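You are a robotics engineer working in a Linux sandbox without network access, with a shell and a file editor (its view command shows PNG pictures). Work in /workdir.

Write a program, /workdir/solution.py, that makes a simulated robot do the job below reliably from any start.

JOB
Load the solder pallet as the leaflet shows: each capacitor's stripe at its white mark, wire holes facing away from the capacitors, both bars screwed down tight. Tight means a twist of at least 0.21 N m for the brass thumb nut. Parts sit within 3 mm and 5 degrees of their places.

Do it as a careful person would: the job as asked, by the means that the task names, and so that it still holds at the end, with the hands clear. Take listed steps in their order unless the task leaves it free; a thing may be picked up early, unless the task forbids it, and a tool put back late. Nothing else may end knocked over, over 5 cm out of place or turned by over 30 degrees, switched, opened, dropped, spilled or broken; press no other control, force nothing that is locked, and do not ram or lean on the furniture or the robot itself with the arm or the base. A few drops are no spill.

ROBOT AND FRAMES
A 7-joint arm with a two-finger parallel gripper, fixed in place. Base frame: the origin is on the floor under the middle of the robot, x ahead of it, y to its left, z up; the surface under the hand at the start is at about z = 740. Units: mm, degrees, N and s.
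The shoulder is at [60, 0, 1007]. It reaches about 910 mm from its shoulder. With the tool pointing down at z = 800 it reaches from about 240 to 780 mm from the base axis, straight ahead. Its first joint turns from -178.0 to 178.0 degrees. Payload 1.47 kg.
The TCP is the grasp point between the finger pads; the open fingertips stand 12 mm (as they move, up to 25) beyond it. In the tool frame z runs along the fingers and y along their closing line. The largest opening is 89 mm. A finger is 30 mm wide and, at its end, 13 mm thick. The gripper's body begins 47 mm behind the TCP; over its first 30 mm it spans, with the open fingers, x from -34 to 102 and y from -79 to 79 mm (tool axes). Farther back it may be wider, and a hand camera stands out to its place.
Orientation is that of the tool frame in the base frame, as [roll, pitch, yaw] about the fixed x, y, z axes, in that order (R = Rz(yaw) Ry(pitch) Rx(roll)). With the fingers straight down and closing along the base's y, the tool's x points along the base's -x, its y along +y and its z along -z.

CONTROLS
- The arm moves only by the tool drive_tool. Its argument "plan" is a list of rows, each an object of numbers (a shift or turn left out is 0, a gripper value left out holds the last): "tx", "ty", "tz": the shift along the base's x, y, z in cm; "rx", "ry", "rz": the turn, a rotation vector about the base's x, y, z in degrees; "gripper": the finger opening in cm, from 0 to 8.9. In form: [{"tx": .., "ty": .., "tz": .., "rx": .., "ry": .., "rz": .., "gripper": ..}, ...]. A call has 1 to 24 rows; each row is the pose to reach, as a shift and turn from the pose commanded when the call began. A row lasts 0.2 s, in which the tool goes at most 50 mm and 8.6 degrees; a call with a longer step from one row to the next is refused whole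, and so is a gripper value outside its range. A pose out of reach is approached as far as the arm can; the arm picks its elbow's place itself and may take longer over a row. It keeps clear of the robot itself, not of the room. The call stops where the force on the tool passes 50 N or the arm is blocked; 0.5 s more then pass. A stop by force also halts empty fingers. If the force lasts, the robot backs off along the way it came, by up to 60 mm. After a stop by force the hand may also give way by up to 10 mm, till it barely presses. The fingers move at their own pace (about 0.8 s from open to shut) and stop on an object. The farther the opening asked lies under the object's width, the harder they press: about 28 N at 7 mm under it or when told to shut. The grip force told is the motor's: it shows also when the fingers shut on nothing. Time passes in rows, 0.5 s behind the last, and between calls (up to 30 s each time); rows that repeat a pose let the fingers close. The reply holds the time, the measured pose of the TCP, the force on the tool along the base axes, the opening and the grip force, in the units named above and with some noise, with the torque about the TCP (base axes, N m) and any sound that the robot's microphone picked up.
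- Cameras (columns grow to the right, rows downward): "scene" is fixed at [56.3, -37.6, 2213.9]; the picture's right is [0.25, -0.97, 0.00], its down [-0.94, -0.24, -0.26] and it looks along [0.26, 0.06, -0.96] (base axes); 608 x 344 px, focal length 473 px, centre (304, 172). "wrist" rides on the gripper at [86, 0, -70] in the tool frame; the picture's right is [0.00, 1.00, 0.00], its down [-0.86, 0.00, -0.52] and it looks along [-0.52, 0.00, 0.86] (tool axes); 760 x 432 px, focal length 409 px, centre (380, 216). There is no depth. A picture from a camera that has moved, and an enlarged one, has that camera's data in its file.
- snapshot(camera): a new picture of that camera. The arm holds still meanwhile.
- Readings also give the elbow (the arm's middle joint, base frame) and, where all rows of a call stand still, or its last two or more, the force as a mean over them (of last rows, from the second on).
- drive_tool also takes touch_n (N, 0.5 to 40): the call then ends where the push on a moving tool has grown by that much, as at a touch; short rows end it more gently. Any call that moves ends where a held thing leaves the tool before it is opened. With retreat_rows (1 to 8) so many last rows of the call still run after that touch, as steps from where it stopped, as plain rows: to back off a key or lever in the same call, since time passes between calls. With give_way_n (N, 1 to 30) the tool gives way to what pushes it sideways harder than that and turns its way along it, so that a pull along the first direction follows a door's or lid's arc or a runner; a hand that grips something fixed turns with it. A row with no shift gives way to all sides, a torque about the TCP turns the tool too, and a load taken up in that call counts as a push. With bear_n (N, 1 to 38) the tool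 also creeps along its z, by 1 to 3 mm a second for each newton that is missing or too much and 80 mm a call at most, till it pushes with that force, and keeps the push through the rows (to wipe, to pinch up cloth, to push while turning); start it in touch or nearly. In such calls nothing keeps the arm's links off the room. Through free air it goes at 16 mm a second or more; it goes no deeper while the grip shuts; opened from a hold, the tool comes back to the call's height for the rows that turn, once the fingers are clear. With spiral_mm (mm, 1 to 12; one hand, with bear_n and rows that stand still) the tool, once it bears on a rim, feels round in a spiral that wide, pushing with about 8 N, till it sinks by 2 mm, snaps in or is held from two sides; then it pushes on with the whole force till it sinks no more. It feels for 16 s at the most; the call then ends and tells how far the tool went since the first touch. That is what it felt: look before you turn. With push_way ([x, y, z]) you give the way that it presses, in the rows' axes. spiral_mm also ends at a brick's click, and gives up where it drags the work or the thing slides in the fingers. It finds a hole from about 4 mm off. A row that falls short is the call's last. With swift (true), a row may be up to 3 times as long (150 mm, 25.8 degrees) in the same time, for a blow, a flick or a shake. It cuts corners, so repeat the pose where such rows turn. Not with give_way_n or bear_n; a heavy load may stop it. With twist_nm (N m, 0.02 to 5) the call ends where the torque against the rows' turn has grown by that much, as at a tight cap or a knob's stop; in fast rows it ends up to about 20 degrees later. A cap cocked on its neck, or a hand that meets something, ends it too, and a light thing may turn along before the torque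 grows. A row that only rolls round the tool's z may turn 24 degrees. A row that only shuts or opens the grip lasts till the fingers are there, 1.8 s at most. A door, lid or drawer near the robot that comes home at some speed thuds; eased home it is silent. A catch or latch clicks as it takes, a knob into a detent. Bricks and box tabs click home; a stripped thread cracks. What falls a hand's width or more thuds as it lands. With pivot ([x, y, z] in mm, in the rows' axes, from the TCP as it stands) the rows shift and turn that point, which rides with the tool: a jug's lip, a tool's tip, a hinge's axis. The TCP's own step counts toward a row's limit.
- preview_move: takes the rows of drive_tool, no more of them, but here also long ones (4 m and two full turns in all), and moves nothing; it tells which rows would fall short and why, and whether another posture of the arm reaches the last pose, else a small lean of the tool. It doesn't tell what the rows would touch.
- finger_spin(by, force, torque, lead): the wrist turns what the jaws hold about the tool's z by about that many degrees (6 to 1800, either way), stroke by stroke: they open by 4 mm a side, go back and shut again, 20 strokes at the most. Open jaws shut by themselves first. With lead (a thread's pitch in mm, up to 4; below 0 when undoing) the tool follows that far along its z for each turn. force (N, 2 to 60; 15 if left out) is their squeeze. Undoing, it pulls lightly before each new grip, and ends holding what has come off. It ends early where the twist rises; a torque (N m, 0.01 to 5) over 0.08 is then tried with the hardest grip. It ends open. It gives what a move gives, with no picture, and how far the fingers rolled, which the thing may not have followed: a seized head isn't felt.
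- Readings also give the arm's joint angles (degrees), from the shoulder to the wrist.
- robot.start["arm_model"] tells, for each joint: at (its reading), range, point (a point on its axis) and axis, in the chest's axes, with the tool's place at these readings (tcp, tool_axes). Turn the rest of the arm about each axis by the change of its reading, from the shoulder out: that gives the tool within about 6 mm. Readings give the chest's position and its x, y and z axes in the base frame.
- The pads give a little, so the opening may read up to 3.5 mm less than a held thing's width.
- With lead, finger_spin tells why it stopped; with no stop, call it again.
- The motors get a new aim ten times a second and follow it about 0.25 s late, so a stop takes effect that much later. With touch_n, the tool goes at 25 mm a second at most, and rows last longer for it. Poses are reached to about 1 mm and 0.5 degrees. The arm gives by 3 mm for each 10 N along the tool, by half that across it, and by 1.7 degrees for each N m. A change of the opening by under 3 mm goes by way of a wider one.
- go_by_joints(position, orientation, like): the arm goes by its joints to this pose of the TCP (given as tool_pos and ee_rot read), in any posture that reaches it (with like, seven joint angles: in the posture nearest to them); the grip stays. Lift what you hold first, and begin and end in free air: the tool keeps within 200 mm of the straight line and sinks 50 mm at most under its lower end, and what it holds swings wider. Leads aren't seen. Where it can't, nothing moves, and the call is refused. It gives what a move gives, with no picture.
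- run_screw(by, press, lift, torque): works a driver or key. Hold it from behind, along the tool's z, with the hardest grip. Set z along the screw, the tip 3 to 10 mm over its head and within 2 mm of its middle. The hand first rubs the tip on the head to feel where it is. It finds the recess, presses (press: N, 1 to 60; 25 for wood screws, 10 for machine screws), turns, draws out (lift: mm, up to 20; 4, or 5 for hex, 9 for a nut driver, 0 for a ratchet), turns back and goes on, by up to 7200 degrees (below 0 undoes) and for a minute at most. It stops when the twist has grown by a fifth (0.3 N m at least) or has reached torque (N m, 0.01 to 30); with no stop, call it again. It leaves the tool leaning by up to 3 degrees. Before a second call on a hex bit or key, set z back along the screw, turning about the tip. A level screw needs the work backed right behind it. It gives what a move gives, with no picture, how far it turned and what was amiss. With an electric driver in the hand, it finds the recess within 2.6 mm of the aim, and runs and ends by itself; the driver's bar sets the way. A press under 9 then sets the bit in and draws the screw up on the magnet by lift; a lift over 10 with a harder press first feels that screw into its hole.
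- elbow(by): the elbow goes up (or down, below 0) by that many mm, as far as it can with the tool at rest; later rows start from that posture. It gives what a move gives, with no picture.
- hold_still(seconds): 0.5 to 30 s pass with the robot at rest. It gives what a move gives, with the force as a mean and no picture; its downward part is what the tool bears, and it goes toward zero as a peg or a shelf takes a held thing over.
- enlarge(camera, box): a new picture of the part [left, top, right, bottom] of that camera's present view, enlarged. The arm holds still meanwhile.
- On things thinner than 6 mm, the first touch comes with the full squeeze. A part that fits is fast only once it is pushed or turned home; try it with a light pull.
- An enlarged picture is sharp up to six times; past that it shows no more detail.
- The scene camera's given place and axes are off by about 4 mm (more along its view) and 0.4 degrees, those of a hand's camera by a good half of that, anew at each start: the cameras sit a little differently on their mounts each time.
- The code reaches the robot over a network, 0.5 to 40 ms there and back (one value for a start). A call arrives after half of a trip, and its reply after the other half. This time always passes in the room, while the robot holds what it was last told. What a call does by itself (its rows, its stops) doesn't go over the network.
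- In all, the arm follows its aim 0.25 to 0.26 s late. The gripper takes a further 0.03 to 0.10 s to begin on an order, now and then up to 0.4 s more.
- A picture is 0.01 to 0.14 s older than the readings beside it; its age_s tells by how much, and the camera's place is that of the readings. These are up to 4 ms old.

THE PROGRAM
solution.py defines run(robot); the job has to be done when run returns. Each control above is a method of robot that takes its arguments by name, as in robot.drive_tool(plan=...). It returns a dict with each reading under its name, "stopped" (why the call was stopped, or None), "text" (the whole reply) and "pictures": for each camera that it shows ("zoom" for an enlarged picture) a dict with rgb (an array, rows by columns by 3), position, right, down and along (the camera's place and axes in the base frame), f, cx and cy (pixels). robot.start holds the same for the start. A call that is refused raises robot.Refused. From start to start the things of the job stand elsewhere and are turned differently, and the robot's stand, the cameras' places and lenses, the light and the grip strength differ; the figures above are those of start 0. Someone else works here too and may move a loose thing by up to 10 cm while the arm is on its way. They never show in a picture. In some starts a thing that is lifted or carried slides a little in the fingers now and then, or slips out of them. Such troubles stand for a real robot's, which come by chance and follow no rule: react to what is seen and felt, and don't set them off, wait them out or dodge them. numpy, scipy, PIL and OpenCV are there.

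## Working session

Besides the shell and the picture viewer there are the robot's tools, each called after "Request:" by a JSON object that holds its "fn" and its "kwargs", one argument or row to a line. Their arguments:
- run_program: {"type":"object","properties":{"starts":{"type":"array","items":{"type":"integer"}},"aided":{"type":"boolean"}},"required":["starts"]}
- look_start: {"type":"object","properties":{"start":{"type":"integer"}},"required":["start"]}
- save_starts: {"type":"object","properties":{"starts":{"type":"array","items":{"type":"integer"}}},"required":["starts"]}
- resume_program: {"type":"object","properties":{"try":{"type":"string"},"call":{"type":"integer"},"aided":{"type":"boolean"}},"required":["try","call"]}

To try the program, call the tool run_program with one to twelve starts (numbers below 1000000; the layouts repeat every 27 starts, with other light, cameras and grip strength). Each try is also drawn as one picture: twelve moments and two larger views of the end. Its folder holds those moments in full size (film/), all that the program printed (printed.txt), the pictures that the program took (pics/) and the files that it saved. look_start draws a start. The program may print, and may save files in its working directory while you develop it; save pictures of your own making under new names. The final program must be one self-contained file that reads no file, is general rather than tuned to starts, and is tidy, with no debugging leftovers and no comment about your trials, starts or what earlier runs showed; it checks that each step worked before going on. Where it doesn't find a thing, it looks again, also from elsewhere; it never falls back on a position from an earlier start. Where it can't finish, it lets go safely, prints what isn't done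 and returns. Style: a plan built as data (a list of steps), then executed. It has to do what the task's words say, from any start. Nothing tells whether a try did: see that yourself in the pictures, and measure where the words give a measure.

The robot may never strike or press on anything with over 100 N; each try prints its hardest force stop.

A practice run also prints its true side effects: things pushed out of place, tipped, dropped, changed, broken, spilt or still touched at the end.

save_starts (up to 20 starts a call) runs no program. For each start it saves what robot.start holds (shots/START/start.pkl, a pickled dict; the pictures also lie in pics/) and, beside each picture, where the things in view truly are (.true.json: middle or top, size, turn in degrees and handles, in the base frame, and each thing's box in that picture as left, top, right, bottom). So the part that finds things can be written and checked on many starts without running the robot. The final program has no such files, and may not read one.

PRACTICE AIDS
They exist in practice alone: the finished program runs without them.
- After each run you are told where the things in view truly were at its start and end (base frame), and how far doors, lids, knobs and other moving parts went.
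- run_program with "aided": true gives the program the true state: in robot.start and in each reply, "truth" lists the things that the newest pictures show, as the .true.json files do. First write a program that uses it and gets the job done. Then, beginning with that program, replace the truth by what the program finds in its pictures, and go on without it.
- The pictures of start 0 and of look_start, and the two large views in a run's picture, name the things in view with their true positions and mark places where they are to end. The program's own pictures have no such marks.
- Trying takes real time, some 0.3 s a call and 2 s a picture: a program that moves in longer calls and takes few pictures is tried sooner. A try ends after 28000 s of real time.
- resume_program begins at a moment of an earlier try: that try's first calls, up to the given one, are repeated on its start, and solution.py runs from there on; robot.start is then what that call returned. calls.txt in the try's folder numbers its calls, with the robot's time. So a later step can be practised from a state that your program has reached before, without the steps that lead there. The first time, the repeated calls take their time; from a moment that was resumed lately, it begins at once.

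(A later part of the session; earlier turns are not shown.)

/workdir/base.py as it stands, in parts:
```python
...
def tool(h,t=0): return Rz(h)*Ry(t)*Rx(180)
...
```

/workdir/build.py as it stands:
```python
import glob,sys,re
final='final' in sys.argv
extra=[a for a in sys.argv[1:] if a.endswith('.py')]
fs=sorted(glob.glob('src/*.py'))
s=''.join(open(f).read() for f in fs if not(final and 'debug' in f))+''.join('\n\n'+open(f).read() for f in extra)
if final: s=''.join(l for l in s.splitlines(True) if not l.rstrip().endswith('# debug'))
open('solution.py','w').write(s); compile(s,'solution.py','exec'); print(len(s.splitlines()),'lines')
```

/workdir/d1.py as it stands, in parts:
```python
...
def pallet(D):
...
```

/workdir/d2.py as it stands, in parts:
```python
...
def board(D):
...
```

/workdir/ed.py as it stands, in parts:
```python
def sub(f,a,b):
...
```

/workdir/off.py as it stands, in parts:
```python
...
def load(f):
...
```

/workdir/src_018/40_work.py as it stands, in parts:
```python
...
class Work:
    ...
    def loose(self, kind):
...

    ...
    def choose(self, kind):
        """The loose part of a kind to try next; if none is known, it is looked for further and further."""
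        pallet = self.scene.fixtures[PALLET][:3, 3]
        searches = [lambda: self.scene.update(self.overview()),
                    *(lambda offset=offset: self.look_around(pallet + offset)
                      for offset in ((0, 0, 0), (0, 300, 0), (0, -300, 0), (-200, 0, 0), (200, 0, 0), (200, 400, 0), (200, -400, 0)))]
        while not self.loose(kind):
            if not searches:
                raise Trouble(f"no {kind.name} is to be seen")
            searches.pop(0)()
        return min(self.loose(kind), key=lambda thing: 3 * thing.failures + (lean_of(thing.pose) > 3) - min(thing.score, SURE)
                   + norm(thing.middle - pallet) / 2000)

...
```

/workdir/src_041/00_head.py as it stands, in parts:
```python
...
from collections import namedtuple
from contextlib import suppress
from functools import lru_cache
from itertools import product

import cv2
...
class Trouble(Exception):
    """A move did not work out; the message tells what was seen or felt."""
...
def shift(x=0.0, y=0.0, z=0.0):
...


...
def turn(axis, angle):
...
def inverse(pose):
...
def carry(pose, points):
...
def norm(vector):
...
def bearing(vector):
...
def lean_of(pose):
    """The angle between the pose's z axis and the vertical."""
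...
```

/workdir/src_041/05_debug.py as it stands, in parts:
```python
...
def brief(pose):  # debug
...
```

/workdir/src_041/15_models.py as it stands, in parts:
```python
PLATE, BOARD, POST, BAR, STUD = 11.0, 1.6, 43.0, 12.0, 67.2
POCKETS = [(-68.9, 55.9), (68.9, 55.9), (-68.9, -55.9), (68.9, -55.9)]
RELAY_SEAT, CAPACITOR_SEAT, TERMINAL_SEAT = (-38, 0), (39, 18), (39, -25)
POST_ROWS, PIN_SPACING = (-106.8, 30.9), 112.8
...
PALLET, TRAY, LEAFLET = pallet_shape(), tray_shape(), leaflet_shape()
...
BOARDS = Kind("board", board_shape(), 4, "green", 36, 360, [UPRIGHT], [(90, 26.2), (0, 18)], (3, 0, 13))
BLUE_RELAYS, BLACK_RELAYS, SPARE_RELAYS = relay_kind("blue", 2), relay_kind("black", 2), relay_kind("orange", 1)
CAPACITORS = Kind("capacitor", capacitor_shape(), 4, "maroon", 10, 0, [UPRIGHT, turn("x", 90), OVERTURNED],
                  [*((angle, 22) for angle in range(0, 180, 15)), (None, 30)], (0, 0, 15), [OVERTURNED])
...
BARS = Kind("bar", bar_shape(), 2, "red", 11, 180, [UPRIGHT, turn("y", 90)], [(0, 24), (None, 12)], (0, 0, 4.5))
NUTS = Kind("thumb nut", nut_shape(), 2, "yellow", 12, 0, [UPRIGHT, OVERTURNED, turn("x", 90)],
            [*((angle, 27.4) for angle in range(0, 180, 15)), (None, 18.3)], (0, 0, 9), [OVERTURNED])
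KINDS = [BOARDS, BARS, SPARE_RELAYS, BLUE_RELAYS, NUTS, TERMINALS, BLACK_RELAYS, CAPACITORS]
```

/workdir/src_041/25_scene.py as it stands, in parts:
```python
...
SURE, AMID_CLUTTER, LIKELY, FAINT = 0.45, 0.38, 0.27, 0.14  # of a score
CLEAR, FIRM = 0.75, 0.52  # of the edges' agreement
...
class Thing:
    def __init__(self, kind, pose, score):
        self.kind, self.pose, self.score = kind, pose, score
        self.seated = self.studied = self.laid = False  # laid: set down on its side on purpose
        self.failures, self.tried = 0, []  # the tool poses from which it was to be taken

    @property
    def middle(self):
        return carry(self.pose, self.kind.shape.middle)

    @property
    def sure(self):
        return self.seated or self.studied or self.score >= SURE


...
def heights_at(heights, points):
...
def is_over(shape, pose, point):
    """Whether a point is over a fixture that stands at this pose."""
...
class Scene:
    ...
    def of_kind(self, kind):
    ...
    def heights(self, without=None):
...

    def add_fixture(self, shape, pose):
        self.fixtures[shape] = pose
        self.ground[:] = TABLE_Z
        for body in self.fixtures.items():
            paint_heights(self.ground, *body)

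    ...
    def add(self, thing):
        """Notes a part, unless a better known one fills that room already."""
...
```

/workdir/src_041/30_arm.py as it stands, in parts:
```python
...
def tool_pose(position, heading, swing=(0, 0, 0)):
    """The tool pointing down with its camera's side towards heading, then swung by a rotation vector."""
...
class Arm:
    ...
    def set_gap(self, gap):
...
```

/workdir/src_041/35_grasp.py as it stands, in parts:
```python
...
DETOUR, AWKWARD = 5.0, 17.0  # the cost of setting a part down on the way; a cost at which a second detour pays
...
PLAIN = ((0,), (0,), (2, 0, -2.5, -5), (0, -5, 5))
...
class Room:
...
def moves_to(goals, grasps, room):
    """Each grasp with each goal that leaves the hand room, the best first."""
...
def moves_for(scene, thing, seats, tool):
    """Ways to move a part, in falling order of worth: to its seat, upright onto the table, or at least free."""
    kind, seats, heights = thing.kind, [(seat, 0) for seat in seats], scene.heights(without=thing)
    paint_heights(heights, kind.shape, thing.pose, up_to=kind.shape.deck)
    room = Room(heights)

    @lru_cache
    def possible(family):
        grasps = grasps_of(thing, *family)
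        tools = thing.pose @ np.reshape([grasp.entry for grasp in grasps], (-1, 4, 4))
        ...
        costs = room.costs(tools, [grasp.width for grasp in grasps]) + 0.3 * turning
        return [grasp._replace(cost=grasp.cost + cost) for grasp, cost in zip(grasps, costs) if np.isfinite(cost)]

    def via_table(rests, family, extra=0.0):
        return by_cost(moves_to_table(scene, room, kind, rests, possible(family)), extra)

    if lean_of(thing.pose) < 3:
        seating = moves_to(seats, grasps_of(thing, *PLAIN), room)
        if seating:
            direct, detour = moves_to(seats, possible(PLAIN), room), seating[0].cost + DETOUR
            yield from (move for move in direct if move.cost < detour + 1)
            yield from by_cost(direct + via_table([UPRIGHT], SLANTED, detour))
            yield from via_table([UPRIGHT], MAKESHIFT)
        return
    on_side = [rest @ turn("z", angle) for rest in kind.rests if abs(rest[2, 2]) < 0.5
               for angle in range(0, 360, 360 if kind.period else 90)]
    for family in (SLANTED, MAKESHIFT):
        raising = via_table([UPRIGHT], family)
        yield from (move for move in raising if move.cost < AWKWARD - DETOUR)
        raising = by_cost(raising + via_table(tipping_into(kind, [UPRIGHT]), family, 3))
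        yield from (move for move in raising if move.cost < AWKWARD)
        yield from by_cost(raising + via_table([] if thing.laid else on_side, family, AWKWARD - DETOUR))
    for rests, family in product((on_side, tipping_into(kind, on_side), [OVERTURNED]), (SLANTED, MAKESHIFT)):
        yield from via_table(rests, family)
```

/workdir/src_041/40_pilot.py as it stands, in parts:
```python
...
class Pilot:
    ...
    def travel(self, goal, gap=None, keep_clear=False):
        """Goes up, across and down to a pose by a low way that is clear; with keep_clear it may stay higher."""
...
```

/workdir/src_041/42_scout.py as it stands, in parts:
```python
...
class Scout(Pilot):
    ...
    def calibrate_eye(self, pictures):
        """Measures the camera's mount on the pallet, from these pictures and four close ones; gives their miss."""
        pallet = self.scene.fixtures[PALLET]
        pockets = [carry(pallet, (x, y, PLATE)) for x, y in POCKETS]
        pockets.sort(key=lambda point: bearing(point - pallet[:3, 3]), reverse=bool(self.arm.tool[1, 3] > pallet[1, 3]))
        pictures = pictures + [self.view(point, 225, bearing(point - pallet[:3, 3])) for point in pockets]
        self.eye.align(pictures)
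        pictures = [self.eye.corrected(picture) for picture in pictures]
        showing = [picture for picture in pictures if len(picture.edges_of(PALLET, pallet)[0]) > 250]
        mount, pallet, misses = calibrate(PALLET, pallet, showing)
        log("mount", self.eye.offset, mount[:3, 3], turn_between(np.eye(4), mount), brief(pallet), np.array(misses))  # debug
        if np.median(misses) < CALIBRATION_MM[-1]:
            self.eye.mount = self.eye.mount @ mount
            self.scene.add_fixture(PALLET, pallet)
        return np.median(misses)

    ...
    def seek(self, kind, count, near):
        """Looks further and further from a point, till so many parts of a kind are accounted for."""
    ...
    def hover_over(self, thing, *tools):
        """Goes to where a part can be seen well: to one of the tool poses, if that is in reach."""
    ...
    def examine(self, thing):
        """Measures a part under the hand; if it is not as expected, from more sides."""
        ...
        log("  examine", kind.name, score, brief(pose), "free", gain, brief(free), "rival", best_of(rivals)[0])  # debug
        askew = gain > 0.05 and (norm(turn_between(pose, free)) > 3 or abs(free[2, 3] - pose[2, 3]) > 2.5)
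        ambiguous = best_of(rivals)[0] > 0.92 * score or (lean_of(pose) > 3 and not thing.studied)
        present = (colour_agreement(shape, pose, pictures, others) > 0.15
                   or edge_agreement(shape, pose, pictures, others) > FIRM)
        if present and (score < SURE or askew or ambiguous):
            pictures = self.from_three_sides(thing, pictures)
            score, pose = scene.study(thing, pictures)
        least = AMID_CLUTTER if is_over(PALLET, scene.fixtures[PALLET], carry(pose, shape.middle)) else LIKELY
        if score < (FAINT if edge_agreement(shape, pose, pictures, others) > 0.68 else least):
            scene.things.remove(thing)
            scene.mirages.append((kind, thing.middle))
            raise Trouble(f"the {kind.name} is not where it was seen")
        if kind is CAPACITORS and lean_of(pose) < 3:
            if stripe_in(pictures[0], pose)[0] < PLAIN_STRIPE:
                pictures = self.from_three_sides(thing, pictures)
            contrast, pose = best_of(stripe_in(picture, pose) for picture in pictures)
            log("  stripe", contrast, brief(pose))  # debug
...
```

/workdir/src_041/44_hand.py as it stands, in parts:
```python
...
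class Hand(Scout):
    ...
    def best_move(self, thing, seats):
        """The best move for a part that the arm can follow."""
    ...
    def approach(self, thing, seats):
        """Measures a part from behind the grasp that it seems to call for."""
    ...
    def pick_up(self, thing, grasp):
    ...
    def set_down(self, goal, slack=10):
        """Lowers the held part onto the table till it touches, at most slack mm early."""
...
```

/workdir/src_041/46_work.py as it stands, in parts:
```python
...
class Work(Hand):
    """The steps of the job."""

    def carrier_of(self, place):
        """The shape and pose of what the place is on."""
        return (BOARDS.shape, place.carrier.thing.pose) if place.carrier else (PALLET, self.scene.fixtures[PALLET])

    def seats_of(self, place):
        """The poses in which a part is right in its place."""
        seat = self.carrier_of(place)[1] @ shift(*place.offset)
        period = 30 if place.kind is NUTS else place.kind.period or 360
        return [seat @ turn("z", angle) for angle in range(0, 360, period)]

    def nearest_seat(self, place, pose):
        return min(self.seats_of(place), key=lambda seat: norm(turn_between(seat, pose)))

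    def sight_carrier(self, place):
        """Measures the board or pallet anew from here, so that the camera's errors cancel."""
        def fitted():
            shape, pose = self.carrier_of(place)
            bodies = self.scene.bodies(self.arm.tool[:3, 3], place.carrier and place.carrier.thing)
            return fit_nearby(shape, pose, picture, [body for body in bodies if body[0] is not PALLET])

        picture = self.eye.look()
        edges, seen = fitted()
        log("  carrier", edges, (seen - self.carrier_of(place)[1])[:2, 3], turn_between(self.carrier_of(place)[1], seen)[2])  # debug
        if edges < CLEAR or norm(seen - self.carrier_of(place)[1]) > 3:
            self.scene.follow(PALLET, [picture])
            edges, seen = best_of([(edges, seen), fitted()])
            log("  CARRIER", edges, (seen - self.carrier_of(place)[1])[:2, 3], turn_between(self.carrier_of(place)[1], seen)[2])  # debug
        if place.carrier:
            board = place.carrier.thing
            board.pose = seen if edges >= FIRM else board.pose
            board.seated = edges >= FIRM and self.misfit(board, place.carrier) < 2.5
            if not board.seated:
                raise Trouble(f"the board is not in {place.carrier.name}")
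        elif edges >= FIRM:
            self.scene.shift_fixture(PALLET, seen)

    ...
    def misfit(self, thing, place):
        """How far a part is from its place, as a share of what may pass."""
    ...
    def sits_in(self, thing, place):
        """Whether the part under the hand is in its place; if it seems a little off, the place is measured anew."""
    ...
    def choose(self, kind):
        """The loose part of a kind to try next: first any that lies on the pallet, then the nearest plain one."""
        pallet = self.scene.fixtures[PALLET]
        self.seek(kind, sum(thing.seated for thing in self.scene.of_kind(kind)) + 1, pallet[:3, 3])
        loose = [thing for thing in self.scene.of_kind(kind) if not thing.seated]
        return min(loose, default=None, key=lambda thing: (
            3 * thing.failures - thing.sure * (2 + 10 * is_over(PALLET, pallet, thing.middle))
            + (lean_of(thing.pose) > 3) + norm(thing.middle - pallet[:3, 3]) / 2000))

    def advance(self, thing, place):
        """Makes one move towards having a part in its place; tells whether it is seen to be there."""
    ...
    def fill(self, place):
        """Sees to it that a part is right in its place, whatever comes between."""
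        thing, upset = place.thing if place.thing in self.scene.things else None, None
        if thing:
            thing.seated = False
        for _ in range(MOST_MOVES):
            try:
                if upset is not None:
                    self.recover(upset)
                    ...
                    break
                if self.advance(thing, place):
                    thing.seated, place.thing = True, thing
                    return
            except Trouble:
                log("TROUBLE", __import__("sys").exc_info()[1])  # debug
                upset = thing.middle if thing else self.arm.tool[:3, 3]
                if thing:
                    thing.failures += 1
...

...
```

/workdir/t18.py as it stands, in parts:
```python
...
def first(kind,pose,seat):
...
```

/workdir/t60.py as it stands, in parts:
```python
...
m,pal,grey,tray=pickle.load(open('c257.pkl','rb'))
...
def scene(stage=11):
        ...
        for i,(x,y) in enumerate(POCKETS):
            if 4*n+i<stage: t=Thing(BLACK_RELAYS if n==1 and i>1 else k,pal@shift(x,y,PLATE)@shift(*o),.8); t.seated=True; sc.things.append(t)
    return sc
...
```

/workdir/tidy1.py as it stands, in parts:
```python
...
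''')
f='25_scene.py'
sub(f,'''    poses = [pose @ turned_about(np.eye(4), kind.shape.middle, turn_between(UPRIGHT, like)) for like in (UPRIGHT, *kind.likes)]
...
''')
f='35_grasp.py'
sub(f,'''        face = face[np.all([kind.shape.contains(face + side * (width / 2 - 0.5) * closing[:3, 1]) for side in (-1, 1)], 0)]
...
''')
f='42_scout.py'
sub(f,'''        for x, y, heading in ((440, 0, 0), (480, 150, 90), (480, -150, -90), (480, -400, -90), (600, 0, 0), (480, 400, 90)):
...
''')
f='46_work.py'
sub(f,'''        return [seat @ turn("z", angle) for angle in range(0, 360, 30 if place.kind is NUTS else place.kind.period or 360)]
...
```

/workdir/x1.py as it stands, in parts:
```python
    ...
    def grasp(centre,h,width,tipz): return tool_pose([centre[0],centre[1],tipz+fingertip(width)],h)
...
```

```bash
cd /workdir && export OMP_NUM_THREADS=1 OPENBLAS_NUM_THREADS=1; python - <<'E'
from ed import sub
sub('00_head.py','from contextlib import suppress\n','from contextlib import suppress\nfrom copy import copy\n')
sub('00_head.py','from itertools import product\n','from itertools import product, takewhile\n')
sub('25_scene.py','''        self.seated = self.studied = self.laid = False  # laid: set down on its side on purpose
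''','''        self.place = None  # the one in which it has been seen to sit
        self.studied = self.laid = False  # laid: set down on its side on purpose
''')
sub('25_scene.py','''    @property
    def sure(self):
''','''    @property
    def seated(self):
        return self.place is not None

    @property
    def sure(self):
''')
sub('25_scene.py','''    def add_fixture(self, shape, pose):
''','''    def without(self, things):
        """The scene as it would be with these parts gone."""
        scene = copy(self)
        scene.things = [thing for thing in self.things if thing not in things]
        return scene

    def on_pallet(self, point):
        return is_over(PALLET, self.fixtures[PALLET], point)

    def neighbours(self, thing, seat):
        """The parts beside a part or its seat that may be taken away, the nearest first."""
        def distance(other):
            points = carry(other.pose, other.kind.shape.points)
            return min(np.linalg.norm((points - spot)[:, :2], axis=1).min() for spot in (thing.middle, seat[:3, 3]))

        def may_go(other):
            stays = other.kind is SPARE_RELAYS or (other.seated and (other.kind is BOARDS or other.kind is NUTS))
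            level = max(other.middle[2], heights_at(self.ground, other.middle))
            return not stays and heights_at(self.heights(without=other), other.middle) < level + 1

        near = [other for other in self.things if other is not thing and distance(other) < 50]
        return sorted(filter(may_go, near), key=distance)

    def add_fixture(self, shape, pose):
''')
sub('42_scout.py','''        least = AMID_CLUTTER if is_over(PALLET, scene.fixtures[PALLET], carry(pose, shape.middle)) else LIKELY
''','''        least = AMID_CLUTTER if scene.on_pallet(carry(pose, shape.middle)) else LIKELY
''')
sub('35_grasp.py','''        if seating:
            direct, detour = moves_to(seats, possible(PLAIN), room), seating[0].cost + DETOUR
''','''        if seating or not seats:
            direct, detour = moves_to(seats, possible(PLAIN), room), seating[0].cost + DETOUR if seats else 0
''')
sub('35_grasp.py','''"""Ways to move a part, in falling order of worth: to its seat, upright onto the table, or at least free."""''',
 '''"""Ways to move a part, in falling order of worth: to a seat, upright onto the table, or at least free."""''')
sub('35_grasp.py','''        yield from via_table(rests, family)
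''','''        yield from via_table(rests, family)


def least_cost(scene, thing, seats, tool):
    return next((move.cost for move in moves_for(scene, thing, seats, tool)), np.inf)


def hindrances(scene, thing, seats, tool):
    """The neighbours that have to go for a part to be moved with ease."""
    gone = scene.neighbours(thing, seats[0])
    fair = least_cost(scene.without(gone), thing, seats, tool) + 2 * DETOUR
    for other in gone[::-1]:
        fewer = [neighbour for neighbour in gone if neighbour is not other]
        if least_cost(scene.without(fewer), thing, seats, tool) <= fair:
            gone = fewer
    return gone
''')
sub('46_work.py','''    """The steps of the job."""

''','''    """The steps of the job."""

    def __init__(self, robot):
        super().__init__(robot)
        self.filled = []  # the places, in the order in which they were first filled

''')
sub('46_work.py','''            board.seated = edges >= FIRM and self.misfit(board, place.carrier) < 2.5
''','''            board.place = place.carrier if edges >= FIRM and self.misfit(board, place.carrier) < 2.5 else None
''')
sub('46_work.py','''        pallet = self.scene.fixtures[PALLET]
        self.seek(kind, sum(thing.seated for thing in self.scene.of_kind(kind)) + 1, pallet[:3, 3])
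''','''        pallet = self.scene.fixtures[PALLET][:3, 3]
        self.seek(kind, sum(thing.seated for thing in self.scene.of_kind(kind)) + 1, pallet)
''')
sub('46_work.py','''            3 * thing.failures - thing.sure * (2 + 10 * is_over(PALLET, pallet, thing.middle))
            + (lean_of(thing.pose) > 3) + norm(thing.middle - pallet[:3, 3]) / 2000))
''','''            3 * thing.failures - thing.sure * (2 + 10 * self.scene.on_pallet(thing.middle))
            + (lean_of(thing.pose) > 3) + norm(thing.middle - pallet) / 2000))

    def check_seat(self, thing):
        """Looks whether a part is still in its place; if not, it counts as loose."""
        place, thing.place = thing.place, None
        self.hover_over(thing)
        self.examine(thing)
        if self.sits_in(thing, place):
            thing.place = place

    def set_aside(self, thing):
        """Moves a part out of the way, onto the table."""
        log("ASIDE", thing.kind.name, brief(thing.pose), thing.place and thing.place.name)  # debug
        thing.place = None
        self.approach(thing, [])
        move = self.best_move(thing, [])
        self.pick_up(thing, move.grasp)
        self.set_down(move.goal)

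    def make_room(self, thing, place):
        """Takes away what has been upset beside a part or its place, and then whatever hems the hand in."""
        scene, seats = self.scene, self.seats_of(place)
        log("ROOM", thing.kind.name, brief(thing.pose), [other.kind.name for other in scene.neighbours(thing, seats[0])])  # debug
        for other in scene.neighbours(thing, seats[0]):
            if other.seated and other.place.carrier:
                self.check_seat(other)
            astray = not other.seated and scene.on_pallet(other.middle)
            if astray and least_cost(scene, other, [], self.arm.tool) < np.inf:
                self.set_aside(other)
        for other in hindrances(scene, thing, seats, self.arm.tool):
            self.set_aside(other)

    def emptied_before(self, place):
        """The places before this one that have lost their parts."""
        earlier = takewhile(lambda other: other is not place, self.filled)
        return [other for other in earlier if other.thing.place is not other]
''')
sub('46_work.py','''        thing, upset = place.thing if place.thing in self.scene.things else None, None
        if thing:
            thing.seated = False
''','''        thing, upset, mishaps = None, None, 0
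        if place.thing in self.scene.things and place.thing.place in (place, None):
            thing, place.thing.place = place.thing, None
''')
sub('46_work.py','''                if self.advance(thing, place):
                    thing.seated, place.thing = True, thing
                    return
''','''                if mishaps > 1:
                    mishaps = 0
                    self.make_room(thing, place)
                emptied = self.emptied_before(place)
                if emptied and self.scene.on_pallet(thing.middle):
                    self.set_aside(thing)
                elif emptied:
                    log("REFILL", emptied[0].kind.name, emptied[0].name)  # debug
                    self.fill(emptied[0])
                    thing = None
                elif self.advance(thing, place):
                    thing.place, place.thing = place, thing
                    if place not in self.filled:
                        self.filled.append(place)
                    return
''')
sub('46_work.py','''                upset = thing.middle if thing else self.arm.tool[:3, 3]
''','''                upset, mishaps = thing.middle if thing else self.arm.tool[:3, 3], mishaps + 1
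''')
E
sed -i 's/t.seated=True; sc.things.append(t)/t.place=True; sc.things.append(t)/' t60.py
cat > t62.py <<'E'
from t60 import *
T,T2=pickle.load(open('p257.pkl','rb')); tool=tool_pose((450,0,900),0)
seat=pal@shift(*POCKETS[3],PLATE)@shift(*CAPACITOR_SEAT,BOARD)
sc=scene(); th=Thing(CAPACITORS,T@turn('z',bearing(T[2,:2])-90),.5); sc.things.append(th)
t=time.time(); print([o.kind.name for o in sc.neighbours(th,seat)],[o.kind.name for o in hindrances(sc,th,[seat],tool)],time.time()-t)
base=scene(16)
for o in base.things[4:]:
    mv=next(moves_for(base,o,[],tool),None); print(o.kind.name,mv and (round(mv.cost,1),mv.grasp.width,brief(o.pose@mv.grasp.entry),brief(mv.goal)))
for name,stage,pose,r in pickle.load(open('bad1.pkl','rb'))+pickle.load(open('bad2.pkl','rb')):
    kind=[k for k in KINDS if k.name==name][0]; sc=copy(base); sc.things=base.things[:stage]
    if kind is NUTS:
        for x in POST_ROWS: b=Thing(BARS,pal@shift(x,0,POST),.9); b.place=True; sc.things.append(b)
    th=Thing(kind,pose,.8); sc.things.append(th)
    seat=pal@shift(*POCKETS[3],PLATE)@shift(*{'b':RELAY_SEAT,'c':CAPACITOR_SEAT,'t':TERMINAL_SEAT}[kind.name[0]],BOARD) if kind is not NUTS else pal@shift(30.9,0,61.6)
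    t=time.time(); g=hindrances(sc,th,[seat],tool); t=time.time()-t
    print(name,r,[o.kind.name for o in sc.neighbours(th,seat)],'->',[(o.kind.name,round(least_cost(sc,o,[],tool),1)) for o in g],round(least_cost(sc.without(g),th,[seat],tool),1),round(t),flush=True)
E
python t62.py; python chk.py 2>&1 | grep -v "unused local"
```

```text
['capacitor', 'black relay'] ['capacitor'] 9.198436260223389
blue relay (np.float64(2.3), 50, '(582.4 77.1 789.5 | -90.0 lean 0.0)', '(550.0 -280.0 740.0 | 0.0 lean 0.0)')
blue relay (np.float64(2.3), 50, '(582.4 -60.7 789.5 | -90.0 lean 0.0)', '(550.0 -280.0 740.0 | 0.0 lean 0.0)')
black relay (np.float64(2.3), 50, '(470.6 77.1 789.5 | -90.0 lean 0.0)', '(550.0 -280.0 740.0 | 0.0 lean 0.0)')
black relay (np.float64(2.3), 50, '(470.6 -60.7 789.5 | -90.0 lean 0.0)', '(550.0 -280.0 740.0 | 0.0 lean 0.0)')
capacitor (np.float64(1.0), 22, '(600.4 0.1 790.9 | -90.0 lean 0.0)', '(550.0 -260.0 740.0 | 0.0 lean 0.0)')
capacitor (np.float64(1.0), 22, '(600.4 -137.7 790.9 | -90.0 lean 0.0)', '(550.0 -260.0 740.0 | 0.0 lean 0.0)')
capacitor (np.float64(0.7), 22, '(488.6 0.1 790.9 | -45.0 lean 0.0)', '(550.0 -260.0 740.0 | 0.0 lean 0.0)')
capacitor (np.float64(0.7), 22, '(488.6 -137.7 790.9 | -45.0 lean 0.0)', '(550.0 -260.0 740.0 | 0.0 lean 0.0)')
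terminal block (np.float64(1.3), 14, '(557.4 0.1 785.9 | -90.0 lean 0.0)', '(550.0 -259.9 740.0 | 0.0 lean 0.0)')
terminal block (np.float64(1.3), 14, '(557.4 -137.7 785.9 | -90.0 lean 0.0)', '(550.0 -259.9 740.0 | 0.0 lean 0.0)')
terminal block (np.float64(1.3), 14, '(445.6 0.1 785.9 | -90.0 lean 0.0)', '(550.0 -259.9 740.0 | 0.0 lean 0.0)')
terminal block (np.float64(1.3), 14, '(445.6 -137.7 785.9 | -90.0 lean 0.0)', '(550.0 -259.9 740.0 | 0.0 lean 0.0)')
terminal block cleared ['black relay', 'terminal block', 'capacitor'] -> [('black relay', np.float64(7.7))] 1.6 1
terminal block cleared ['capacitor', 'capacitor', 'blue relay', 'terminal block'] -> [('capacitor', np.float64(3.1))] 27.3 7
terminal block cleared ['black relay', 'capacitor', 'blue relay'] -> [('black relay', np.float64(3.5))] 23.3 6
thumb nut cleared ['bar', 'terminal block', 'capacitor'] -> [('terminal block', np.float64(6.5))] 13.3 24
thumb nut none ['bar', 'capacitor'] -> [] inf 14
terminal block cleared ['black relay', 'capacitor'] -> [('black relay', np.float64(3.3))] 14.1 8
capacitor cleared ['blue relay', 'black relay'] -> [('blue relay', np.float64(8.7))] 12.8 7
capacitor cleared ['black relay'] -> [('black relay', np.float64(4.8))] 17.6 6
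terminal block cleared ['blue relay', 'capacitor', 'capacitor'] -> [('blue relay', np.float64(3.5))] 13.3 11
thumb nut none ['bar', 'bar', 'terminal block'] -> [('bar', np.float64(0.0))] 20.5 8
capacitor cleared ['blue relay', 'black relay'] -> [('blue relay', np.float64(4.8))] 16.1 7
thumb nut cleared ['bar', 'capacitor', 'bar'] -> [('capacitor', np.float64(3.1))] 13.9 8
terminal block cleared ['capacitor', 'blue relay', 'capacitor'] -> [('capacitor', np.float64(7.9))] 29.0 6
thumb nut none ['bar', 'terminal block'] -> [('bar', np.float64(0.0)), ('terminal block', np.float64(1.3))] 23.0 9
terminal block cleared ['capacitor', 'black relay', 'capacitor'] -> [('capacitor', np.float64(7.5))] 6.3 1
thumb nut cleared ['bar', 'terminal block'] -> [('bar', np.float64(0.0))] 20.4 6
thumb nut cleared ['bar', 'capacitor', 'terminal block'] -> [('capacitor', np.float64(1.9))] 18.3 5
thumb nut cleared ['bar', 'terminal block', 'bar'] -> [('terminal block', np.float64(1.3))] 20.7 7
unused {'run'}
unused methods set()
```

```bash
cd /workdir && export OMP_NUM_THREADS=1 OPENBLAS_NUM_THREADS=1; cat > x7.py <<'E'
_insert = Work.insert
_done = set()
def _dropping(self, place, seat):
    rng = np.random.default_rng(int(abs(self.scene.fixtures[PALLET][0, 3]) * 1000) + len(self.filled))
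    n = len(self.filled)
    if n in (7, 9, 10, 11, 13, 14, 15, 18, 19) and place not in self.filled and place not in _done:
        _done.add(place)
        pocket = POCKETS[rng.integers(4 if n > 11 else max(1, n % 4))]
        spot = carry(self.scene.fixtures[PALLET], (pocket[0] + rng.uniform(-18, 30), pocket[1] + rng.choice([-1, 1]) * rng.uniform(8, 32), 64 if n < 18 else 78))
        pose = shift(*spot - seat[:3, 3]) @ seat
        self.travel(pose @ inverse(self.hold.pose))
        log("FORCED DROP", place.kind.name, n, spot)
        self.arm.set_gap(self.hold.width + 12)
        self.arm.move(shift(z=30) @ self.arm.tool)
        self.arm.set_gap(self.hold.width - 8)
        raise Trouble("dropped on purpose")
    return _insert(self, place, seat)
Work.insert = _dropping
E
python build.py x7.py
```

```text
2323 lines
```

Request:
{"fn": "run_program", "kwargs": {
  "starts": [257,254,256,262,253,259,264,261],
  "aided": true
}}

```text
start 257: the program ran to its end; ended at 3507 s after 1622 calls; force stops 0; side effects: none; picture: runs/042_start257/film.png
truly, at the start (base frame, mm): small circuit board middle [419.0, -461.0, 753.0], turned -77.0 degrees; small circuit board middle [422.0, -288.0, 753.0], turned -102.0 degrees; small circuit board middle [536.0, -425.0, 753.0], turned -95.0 degrees; small circuit board middle [543.0, -272.0, 753.0], turned -92.0 degrees; blue power relay middle [463.0, 404.0, 755.0], turned -13.0 degrees; blue power relay middle [365.0, 179.0, 755.0], turned 29.0 degrees; black power relay middle [677.0, 398.0, 755.0], turned 66.0 degrees; black power relay middle [669.0, 332.0, 767.0], turned -180.0 degrees; capacitor middle [614.0, 260.0, 767.0], turned 140.0 degrees; capacitor middle [540.0, 180.0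, 767.0], turned -77.0 degrees; capacitor middle [517.0, 259.0, 767.0], turned -30.0 degrees; capacitor middle [456.0, 258.0, 767.0], turned -100.0 degrees; terminal block middle [759.0, 311.0, 750.0], turned 96.0 degrees; terminal block middle [741.0, -70.0, 750.0], turned 159.0 degrees; terminal block middle [690.0, 63.0, 750.0], turned -71.0 degrees; terminal block middle [577.0, 392.0, 750.0], turned 161.0 degrees
truly, at the end (base frame, mm): small circuit board middle [471.0, -98.0, 764.0], turned -90.0 degrees; small circuit board middle [583.0, -99.0, 764.0], turned -90.0 degrees; small circuit board middle [471.0, 39.0, 764.0], turned -90.0 degrees; small circuit board middle [583.0, 40.0, 764.0], turned -90.0 degrees; blue power relay middle [583.0, -60.0, 768.0], turned 90.0 degrees; blue power relay middle [584.0, 78.0, 768.0], turned -90.0 degrees; black power relay middle [471.0, -61.0, 768.0], turned 90.0 degrees; black power relay middle [471.0, 77.0, 768.0], turned -91.0 degrees; capacitor middle [489.0, -1.0, 768.0], turned -90.0 degrees; capacitor middle [601.0, 1.0, 768.0], turned -90.0 degrees; capacitor middle [601.0, -137.0, 768.0], turned -89.0 degrees; capacitor middle [489.0, -138.0, 768.0], turned -90.0 degrees; terminal block middle [446.0, -137.0, 763.0], turned -90.0 degrees; terminal block middle [559.0, 1.0, 763.0], turned -90.0 degrees; terminal block middle [446.0, 0.0, 763.0], turned -90.0 degrees; terminal block middle [558.0, -137.0, 763.0], turned -90.0 degrees

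start 254: the program ran to its end; ended at 5210 s after 1454 calls; force stops 0; side effects: none; picture: runs/042_start254/film.png
truly, at the start (base frame, mm): small circuit board middle [313.0, -507.0, 753.0], turned -76.0 degrees; small circuit board middle [328.0, -303.0, 753.0], turned -100.0 degrees; small circuit board middle [442.0, -422.0, 753.0], turned -94.0 degrees; small circuit board middle [444.0, -271.0, 753.0], turned -80.0 degrees; blue power relay middle [285.0, 398.0, 755.0], turned -115.0 degrees; blue power relay middle [573.0, 397.0, 755.0], turned 85.0 degrees; black power relay middle [353.0, 335.0, 767.0], turned -179.0 degrees; black power relay middle [412.0, 256.0, 767.0], turned -94.0 degrees; capacitor middle [579.0, 134.0, 755.0], turned -87.0 degrees; capacitor middle [534.0, 310.0, 767.0], turned 3.0 degrees; capacitor middle [501.0, 263.0, 767.0], turned -71.0 degrees; capacitor middle [364.0, 199.0, 767.0], turned 127.0 degrees; terminal block middle [264.0, 153.0, 750.0], turned -38.0 degrees; terminal block middle [621.0, 132.0, 750.0], turned -13.0 degrees; terminal block middle [357.0, 415.0, 750.0], turned -47.0 degrees; terminal block middle [671.0, -95.0, 750.0], turned 18.0 degrees
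truly, at the end (base frame, mm): small circuit board middle [371.0, -100.0, 764.0], turned -90.0 degrees; small circuit board middle [484.0, -98.0, 764.0], turned -90.0 degrees; small circuit board middle [370.0, 39.0, 764.0], turned -90.0 degrees; small circuit board middle [483.0, 39.0, 764.0], turned -90.0 degrees; blue power relay middle [483.0, -61.0, 768.0], turned 90.0 degrees; blue power relay middle [484.0, 77.0, 768.0], turned -90.0 degrees; black power relay middle [379.0, 30.0, 792.0], turned -92.0 degrees; black power relay middle [370.0, 77.0, 768.0], turned 90.0 degrees; capacitor middle [579.0, 134.0, 755.0], turned -87.0 degrees; capacitor middle [534.0, 310.0, 767.0], turned 3.0 degrees; capacitor middle [501.0, 263.0, 767.0], turned -72.0 degrees; capacitor middle [364.0, 199.0, 767.0], turned 127.0 degrees; terminal block middle [264.0, 153.0, 750.0], turned -38.0 degrees; terminal block middle [621.0, 132.0, 750.0], turned -13.0 degrees; terminal block middle [357.0, 415.0, 750.0], turned -47.0 degrees; terminal block middle [671.0, -95.0, 750.0], turned 18.0 degrees
Stopped: no black relay could be put on the near right board.
Not done: put a black relay on the near right board; put a capacitor on the far left board; put a capacitor on the far right board; put a capacitor on the near left board; put a capacitor on the near right board; put a terminal block on the far left board; put a terminal block on the far right board; put a terminal block on the near left board; put a terminal block on the near right board; check the parts on the boards; put a bar on the left posts; put a bar on the right posts; put a thumb nut on the left stud; screw down the nut on the left stud; put a thumb nut on the right stud; screw down the nut on the right stud; check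 the parts beside the bars; take the hand away.

start 256: the program ran to its end; ended at 3541 s after 1604 calls; force stops 0; side effects: none; picture: runs/042_start256/film.png
truly, at the start (base frame, mm): small circuit board middle [371.0, -490.0, 753.0], turned 79.0 degrees; small circuit board middle [382.0, -335.0, 753.0], turned -77.0 degrees; small circuit board middle [508.0, -510.0, 753.0], turned -87.0 degrees; small circuit board middle [501.0, -316.0, 753.0], turned -90.0 degrees; blue power relay middle [389.0, 373.0, 755.0], turned 43.0 degrees; blue power relay middle [705.0, 75.0, 755.0], turned -41.0 degrees; black power relay middle [451.0, 284.0, 767.0], turned -180.0 degrees; black power relay middle [510.0, 353.0, 755.0], turned -93.0 degrees; capacitor middle [583.0, 281.0, 767.0], turned -105.0 degrees; capacitor middle [560.0, 209.0, 767.0], turned 12.0 degrees; capacitor middle [510.0, 198.0, 767.0], turned 155.0 degrees; capacitor middle [420.0, 142.0, 767.0], turned -92.0 degrees; terminal block middle [309.0, 206.0, 750.0], turned -85.0 degrees; terminal block middle [686.0, 300.0, 750.0], turned 13.0 degrees; terminal block middle [613.0, 350.0, 750.0], turned -51.0 degrees; terminal block middle [488.0, 153.0, 762.0], turned -72.0 degrees
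truly, at the end (base frame, mm): small circuit board middle [421.0, -10.0, 764.0], turned -90.0 degrees; small circuit board middle [533.0, -149.0, 764.0], turned -90.0 degrees; small circuit board middle [421.0, -149.0, 764.0], turned -90.0 degrees; small circuit board middle [533.0, -11.0, 764.0], turned -90.0 degrees; blue power relay middle [533.0, -110.0, 768.0], turned -90.0 degrees; blue power relay middle [533.0, 27.0, 768.0], turned 90.0 degrees; black power relay middle [422.0, 28.0, 768.0], turned -90.0 degrees; black power relay middle [422.0, -112.0, 768.0], turned -90.0 degrees; capacitor middle [440.0, -49.0, 768.0], turned -90.0 degrees; capacitor middle [552.0, -188.0, 768.0], turned -89.0 degrees; capacitor middle [439.0, -189.0, 768.0], turned -90.0 degrees; capacitor middle [552.0, -50.0, 768.0], turned -90.0 degrees; terminal block middle [509.0, -187.0, 763.0], turned -90.0 degrees; terminal block middle [397.0, -50.0, 763.0], turned -90.0 degrees; terminal block middle [396.0, -189.0, 763.0], turned -90.0 degrees; terminal block middle [508.0, -51.0, 763.0], turned -90.0 degrees

start 262: the program ran to its end; ended at 2866 s after 1333 calls; force stops 0; side effects: none; picture: runs/042_start262/film.png
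truly, at the start (base frame, mm): small circuit board middle [435.0, -326.0, 753.0], turned -104.0 degrees; small circuit board middle [417.0, -149.0, 753.0], turned -171.0 degrees; small circuit board middle [564.0, -350.0, 753.0], turned 97.0 degrees; small circuit board middle [557.0, -180.0, 753.0], turned -87.0 degrees; blue power relay middle [365.0, 322.0, 755.0], turned 13.0 degrees; blue power relay middle [711.0, 511.0, 755.0], turned -102.0 degrees; black power relay middle [647.0, 523.0, 755.0], turned -8.0 degrees; black power relay middle [790.0, 405.0, 755.0], turned 140.0 degrees; capacitor middle [607.0, 348.0, 767.0], turned 42.0 degrees; capacitor middle [583.0, 284.0, 767.0], turned 56.0 degrees; capacitor middle [527.0, 351.0, 767.0], turned -32.0 degrees; capacitor middle [437.0, 350.0, 767.0], turned 14.0 degrees; terminal block middle [467.0, 437.0, 762.0], turned -1.0 degrees; terminal block middle [425.0, 277.0, 762.0], turned -176.0 degrees; terminal block middle [741.0, 238.0, 750.0], turned 132.0 degrees; terminal block middle [746.0, 171.0, 750.0], turned 27.0 degrees
truly, at the end (base frame, mm): small circuit board middle [471.0, 138.0, 764.0], turned -90.0 degrees; small circuit board middle [583.0, 139.0, 764.0], turned -90.0 degrees; small circuit board middle [471.0, 0.0, 764.0], turned -90.0 degrees; small circuit board middle [583.0, 1.0, 764.0], turned -90.0 degrees; blue power relay middle [583.0, 177.0, 768.0], turned -89.0 degrees; blue power relay middle [584.0, 39.0, 768.0], turned 90.0 degrees; black power relay middle [472.0, 38.0, 768.0], turned -90.0 degrees; black power relay middle [472.0, 176.0, 768.0], turned -90.0 degrees; capacitor middle [489.0, -39.0, 768.0], turned -89.0 degrees; capacitor middle [601.0,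 100.0, 768.0], turned -89.0 degrees; capacitor middle [602.0, -38.0, 768.0], turned -90.0 degrees; capacitor middle [490.0, 100.0, 768.0], turned -90.0 degrees; terminal block middle [446.0, -39.0, 763.0], turned -90.0 degrees; terminal block middle [558.0, 100.0, 763.0], turned -90.0 degrees; terminal block middle [446.0, 99.0, 763.0], turned -90.0 degrees; terminal block middle [559.0, -38.0, 763.0], turned -90.0 degrees
Stopped: no thumb nut could be put on the right stud.
Not done: put a thumb nut on the right stud; screw down the nut on the right stud; check the parts beside the bars; take the hand away.

start 253: the program ran to its end; ended at 2744 s after 1139 calls; force stops 0; side effects: none; picture: runs/042_start253/film.png
truly, at the start (base frame, mm): small circuit board middle [334.0, -287.0, 753.0], turned -89.0 degrees; small circuit board middle [474.0, -288.0, 753.0], turned -80.0 degrees; small circuit board middle [440.0, -125.0, 753.0], turned -103.0 degrees; blue power relay middle [290.0, 551.0, 755.0], turned -98.0 degrees; blue power relay middle [644.0, 304.0, 755.0], turned 84.0 degrees; black power relay middle [418.0, 559.0, 755.0], turned 23.0 degrees; black power relay middle [540.0, 563.0, 755.0], turned -107.0 degrees; capacitor middle [553.0, 411.0, 767.0], turned -70.0 degrees; capacitor middle [492.0, 411.0, 767.0], turned -125.0 degrees; capacitor middle [407.0, 421.0, 767.0], turned 91.0 degrees; capacitor middle [322.0, 424.0, 767.0], turned 122.0 degrees; terminal block middle [281.0, 334.0, 750.0], turned 106.0 degrees; terminal block middle [653.0, 380.0, 750.0], turned 177.0 degrees; terminal block middle [649.0, 136.0, 750.0], turned -143.0 degrees; terminal block middle [275.0, 251.0, 750.0], turned -105.0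 degrees; hold-down bar middle [705.0, -210.0, 746.0], turned 1.0 degrees
truly, at the end (base frame, mm): small circuit board middle [371.0, 50.0, 764.0], turned -90.0 degrees; small circuit board middle [484.0, 52.0, 764.0], turned -90.0 degrees; small circuit board middle [371.0, 189.0, 764.0], turned -90.0 degrees; small circuit board middle [484.0, 189.0, 764.0], turned -90.0 degrees; blue power relay middle [484.0, 90.0, 768.0], turned 90.0 degrees; blue power relay middle [484.0, 227.0, 768.0], turned -90.0 degrees; black power relay middle [371.0, 226.0, 768.0], turned -90.0 degrees; black power relay middle [371.0, 88.0, 768.0], turned -90.0 degrees; capacitor middle [389.0, 149.0, 768.0], turned -90.0 degrees; capacitor middle [502.0, 149.0, 768.0], turned -89.0 degrees; capacitor middle [502.0, 13.0, 768.0], turned -89.0 degrees; capacitor middle [390.0, 11.0, 768.0], turned -90.0 degrees; terminal block middle [346.0, 149.0, 763.0], turned -90.0 degrees; terminal block middle [482.0, 161.0, 763.0], turned -111.0 degrees; terminal block middle [459.0, 13.0, 763.0], turned -90.0 degrees; terminal block middle [458.0, 149.0, 763.0], turned -90.0 degrees
Stopped: no terminal block could be put on the near right board.
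Not done: put a terminal block on the near right board; check the parts on the boards; put a bar on the left posts; put a bar on the right posts; put a thumb nut on the left stud; screw down the nut on the left stud; put a thumb nut on the right stud; screw down the nut on the right stud; check the parts beside the bars; take the hand away.

start 259: the program ran to its end; ended at 3951 s after 1457 calls; force stops 0; side effects: none; picture: runs/042_start259/film.png
truly, at the start (base frame, mm): small circuit board middle [338.0, -393.0, 753.0], turned -93.0 degrees; small circuit board middle [444.0, -404.0, 753.0], turned -90.0 degrees; small circuit board middle [432.0, -249.0, 753.0], turned -98.0 degrees; blue power relay middle [280.0, 452.0, 755.0], turned -23.0 degrees; blue power relay middle [653.0, 429.0, 755.0], turned 120.0 degrees; black power relay middle [401.0, 384.0, 767.0], turned -180.0 degrees; black power relay middle [671.0, 277.0, 755.0], turned -30.0 degrees; capacitor middle [527.0, 262.0, 767.0], turned -142.0 degrees; capacitor middle [492.0, 311.0, 767.0], turned -125.0 degrees; capacitor middle [460.0, 256.0, 767.0], turned -115.0 degrees; capacitor middle [358.0, 223.0, 767.0], turned -76.0 degrees; terminal block middle [497.0, 447.0, 750.0], turned 176.0 degrees; terminal block middle [581.0, -33.0, 750.0], turned 118.0 degrees; terminal block middle [268.0, 363.0, 750.0], turned -147.0 degrees; terminal block middle [289.0, 231.0, 750.0], turned 129.0 degrees; hold-down bar middle [619.0, -306.0, 746.0], turned -15.0 degrees
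truly, at the end (base frame, mm): small circuit board middle [371.0, 89.0, 764.0], turned -90.0 degrees; small circuit board middle [482.0, 89.0, 764.0], turned -90.0 degrees; small circuit board middle [371.0, -49.0, 764.0], turned -90.0 degrees; small circuit board middle [483.0, -50.0, 764.0], turned -90.0 degrees; blue power relay middle [482.0, 128.0, 768.0], turned 90.0 degrees; blue power relay middle [483.0, -12.0, 768.0], turned -90.0 degrees; black power relay middle [371.0, -11.0, 768.0], turned 90.0 degrees; black power relay middle [371.0, 127.0, 768.0], turned 90.0 degrees; capacitor middle [390.0, -88.0, 768.0], turned -90.0 degrees; capacitor middle [389.0, 50.0, 768.0], turned -89.0 degrees; capacitor middle [501.0, -89.0, 768.0], turned -91.0 degrees; capacitor middle [501.0, 50.0, 768.0], turned -89.0 degrees; terminal block middle [346.0, 49.0, 763.0], turned -90.0 degrees; terminal block middle [458.0, 50.0, 763.0], turned -90.0 degrees; terminal block middle [457.0, -89.0, 763.0], turned -90.0 degrees; terminal block middle [347.0, -89.0, 763.0], turned -90.0 degrees
Stopped: no thumb nut could be put on the right stud.
Not done: put a thumb nut on the right stud; screw down the nut on the right stud; check the parts beside the bars; take the hand away.

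start 264: the program ran to its end; ended at 3058 s after 1528 calls; force stops 0; side effects: none; picture: runs/042_start264/film.png
truly, at the start (base frame, mm): small circuit board middle [385.0, -417.0, 753.0], turned -85.0 degrees; small circuit board middle [363.0, -272.0, 753.0], turned 3.0 degrees; small circuit board middle [498.0, -415.0, 753.0], turned -89.0 degrees; small circuit board middle [497.0, -259.0, 753.0], turned -88.0 degrees; blue power relay middle [414.0, 257.0, 767.0], turned -159.0 degrees; blue power relay middle [745.0, 228.0, 755.0], turned -3.0 degrees; black power relay middle [461.0, 429.0, 755.0], turned -42.0 degrees; black power relay middle [616.0, 184.0, 767.0], turned 71.0 degrees; capacitor middle [639.0, 133.0, 755.0], turned -34.0 degrees; capacitor middle [568.0, 267.0, 767.0], turned -18.0 degrees; capacitor middle [470.0, 272.0, 767.0], turned 143.0 degrees; capacitor middle [436.0, 199.0, 767.0], turned 114.0 degrees; terminal block middle [327.0, 409.0, 750.0], turned 150.0 degrees; terminal block middle [328.0, 292.0, 750.0], turned -174.0 degrees; terminal block middle [566.0, 325.0, 762.0], turned 176.0 degrees; terminal block middle [655.0, 264.0, 762.0], turned 31.0 degrees
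truly, at the end (base frame, mm): small circuit board middle [422.0, -99.0, 764.0], turned -90.0 degrees; small circuit board middle [534.0, -98.0, 764.0], turned -90.0 degrees; small circuit board middle [421.0, 39.0, 764.0], turned -90.0 degrees; small circuit board middle [532.0, 39.0, 764.0], turned -90.0 degrees; blue power relay middle [533.0, 77.0, 768.0], turned 90.0 degrees; blue power relay middle [534.0, -60.0, 768.0], turned 90.0 degrees; black power relay middle [422.0, -61.0, 768.0], turned 90.0 degrees; black power relay middle [422.0, 78.0, 768.0], turned -90.0 degrees; capacitor middle [550.0, 0.0, 768.0], turned -90.0 degrees; capacitor middle [439.0, -138.0, 768.0], turned -90.0 degrees; capacitor middle [440.0, 0.0, 768.0], turned -90.0 degrees; capacitor middle [552.0, -137.0, 768.0], turned -90.0 degrees; terminal block middle [396.0, 0.0, 763.0], turned -90.0 degrees; terminal block middle [509.0, -137.0, 763.0], turned -90.0 degrees; terminal block middle [397.0, -138.0, 763.0], turned -90.0 degrees; terminal block middle [507.0, 0.0, 763.0], turned -90.0 degrees

start 261: the program ran to its end; ended at 2982 s after 1428 calls; force stops 0; side effects: none; picture: runs/042_start261/film.png
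truly, at the start (base frame, mm): small circuit board middle [370.0, -408.0, 753.0], turned -70.0 degrees; small circuit board middle [375.0, -143.0, 753.0], turned 1.0 degrees; small circuit board middle [491.0, -357.0, 753.0], turned -95.0 degrees; small circuit board middle [492.0, -170.0, 753.0], turned -87.0 degrees; blue power relay middle [517.0, 520.0, 755.0], turned -93.0 degrees; blue power relay middle [585.0, 440.0, 767.0], turned 89.0 degrees; black power relay middle [435.0, 520.0, 755.0], turned 21.0 degrees; black power relay middle [706.0, 400.0, 755.0], turned 91.0 degrees; capacitor middle [597.0, 356.0, 767.0], turned -69.0 degrees; capacitor middle [527.0, 297.0, 767.0], turned 94.0 degrees; capacitor middle [443.0, 355.0, 767.0], turned 167.0 degrees; capacitor middle [320.0, 341.0, 755.0], turned -104.0 degrees; terminal block middle [732.0, 311.0, 750.0], turned -7.0 degrees; terminal block middle [608.0, 402.0, 762.0], turned -1.0 degrees; terminal block middle [419.0, 299.0, 762.0], turned -20.0 degrees; terminal block middle [608.0, 499.0, 750.0], turned -52.0 degrees
truly, at the end (base frame, mm): small circuit board middle [421.0, 1.0, 764.0], turned -90.0 degrees; small circuit board middle [533.0, 139.0, 764.0], turned -90.0 degrees; small circuit board middle [421.0, 139.0, 764.0], turned -90.0 degrees; small circuit board middle [533.0, 2.0, 764.0], turned -90.0 degrees; blue power relay middle [532.0, 40.0, 768.0], turned 90.0 degrees; blue power relay middle [533.0, 177.0, 768.0], turned -90.0 degrees; black power relay middle [421.0, 39.0, 768.0], turned 91.0 degrees; black power relay middle [421.0, 177.0, 768.0], turned -90.0 degrees; capacitor middle [440.0, 100.0, 768.0], turned -90.0 degrees; capacitor middle [550.0, 100.0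, 768.0], turned -89.0 degrees; capacitor middle [439.0, -39.0, 768.0], turned -90.0 degrees; capacitor middle [550.0, -37.0, 768.0], turned -91.0 degrees; terminal block middle [396.0, -38.0, 763.0], turned -90.0 degrees; terminal block middle [507.0, -37.0, 763.0], turned -90.0 degrees; terminal block middle [508.0, 100.0, 763.0], turned -90.0 degrees; terminal block middle [396.0, 100.0, 763.0], turned -90.0 degrees
```

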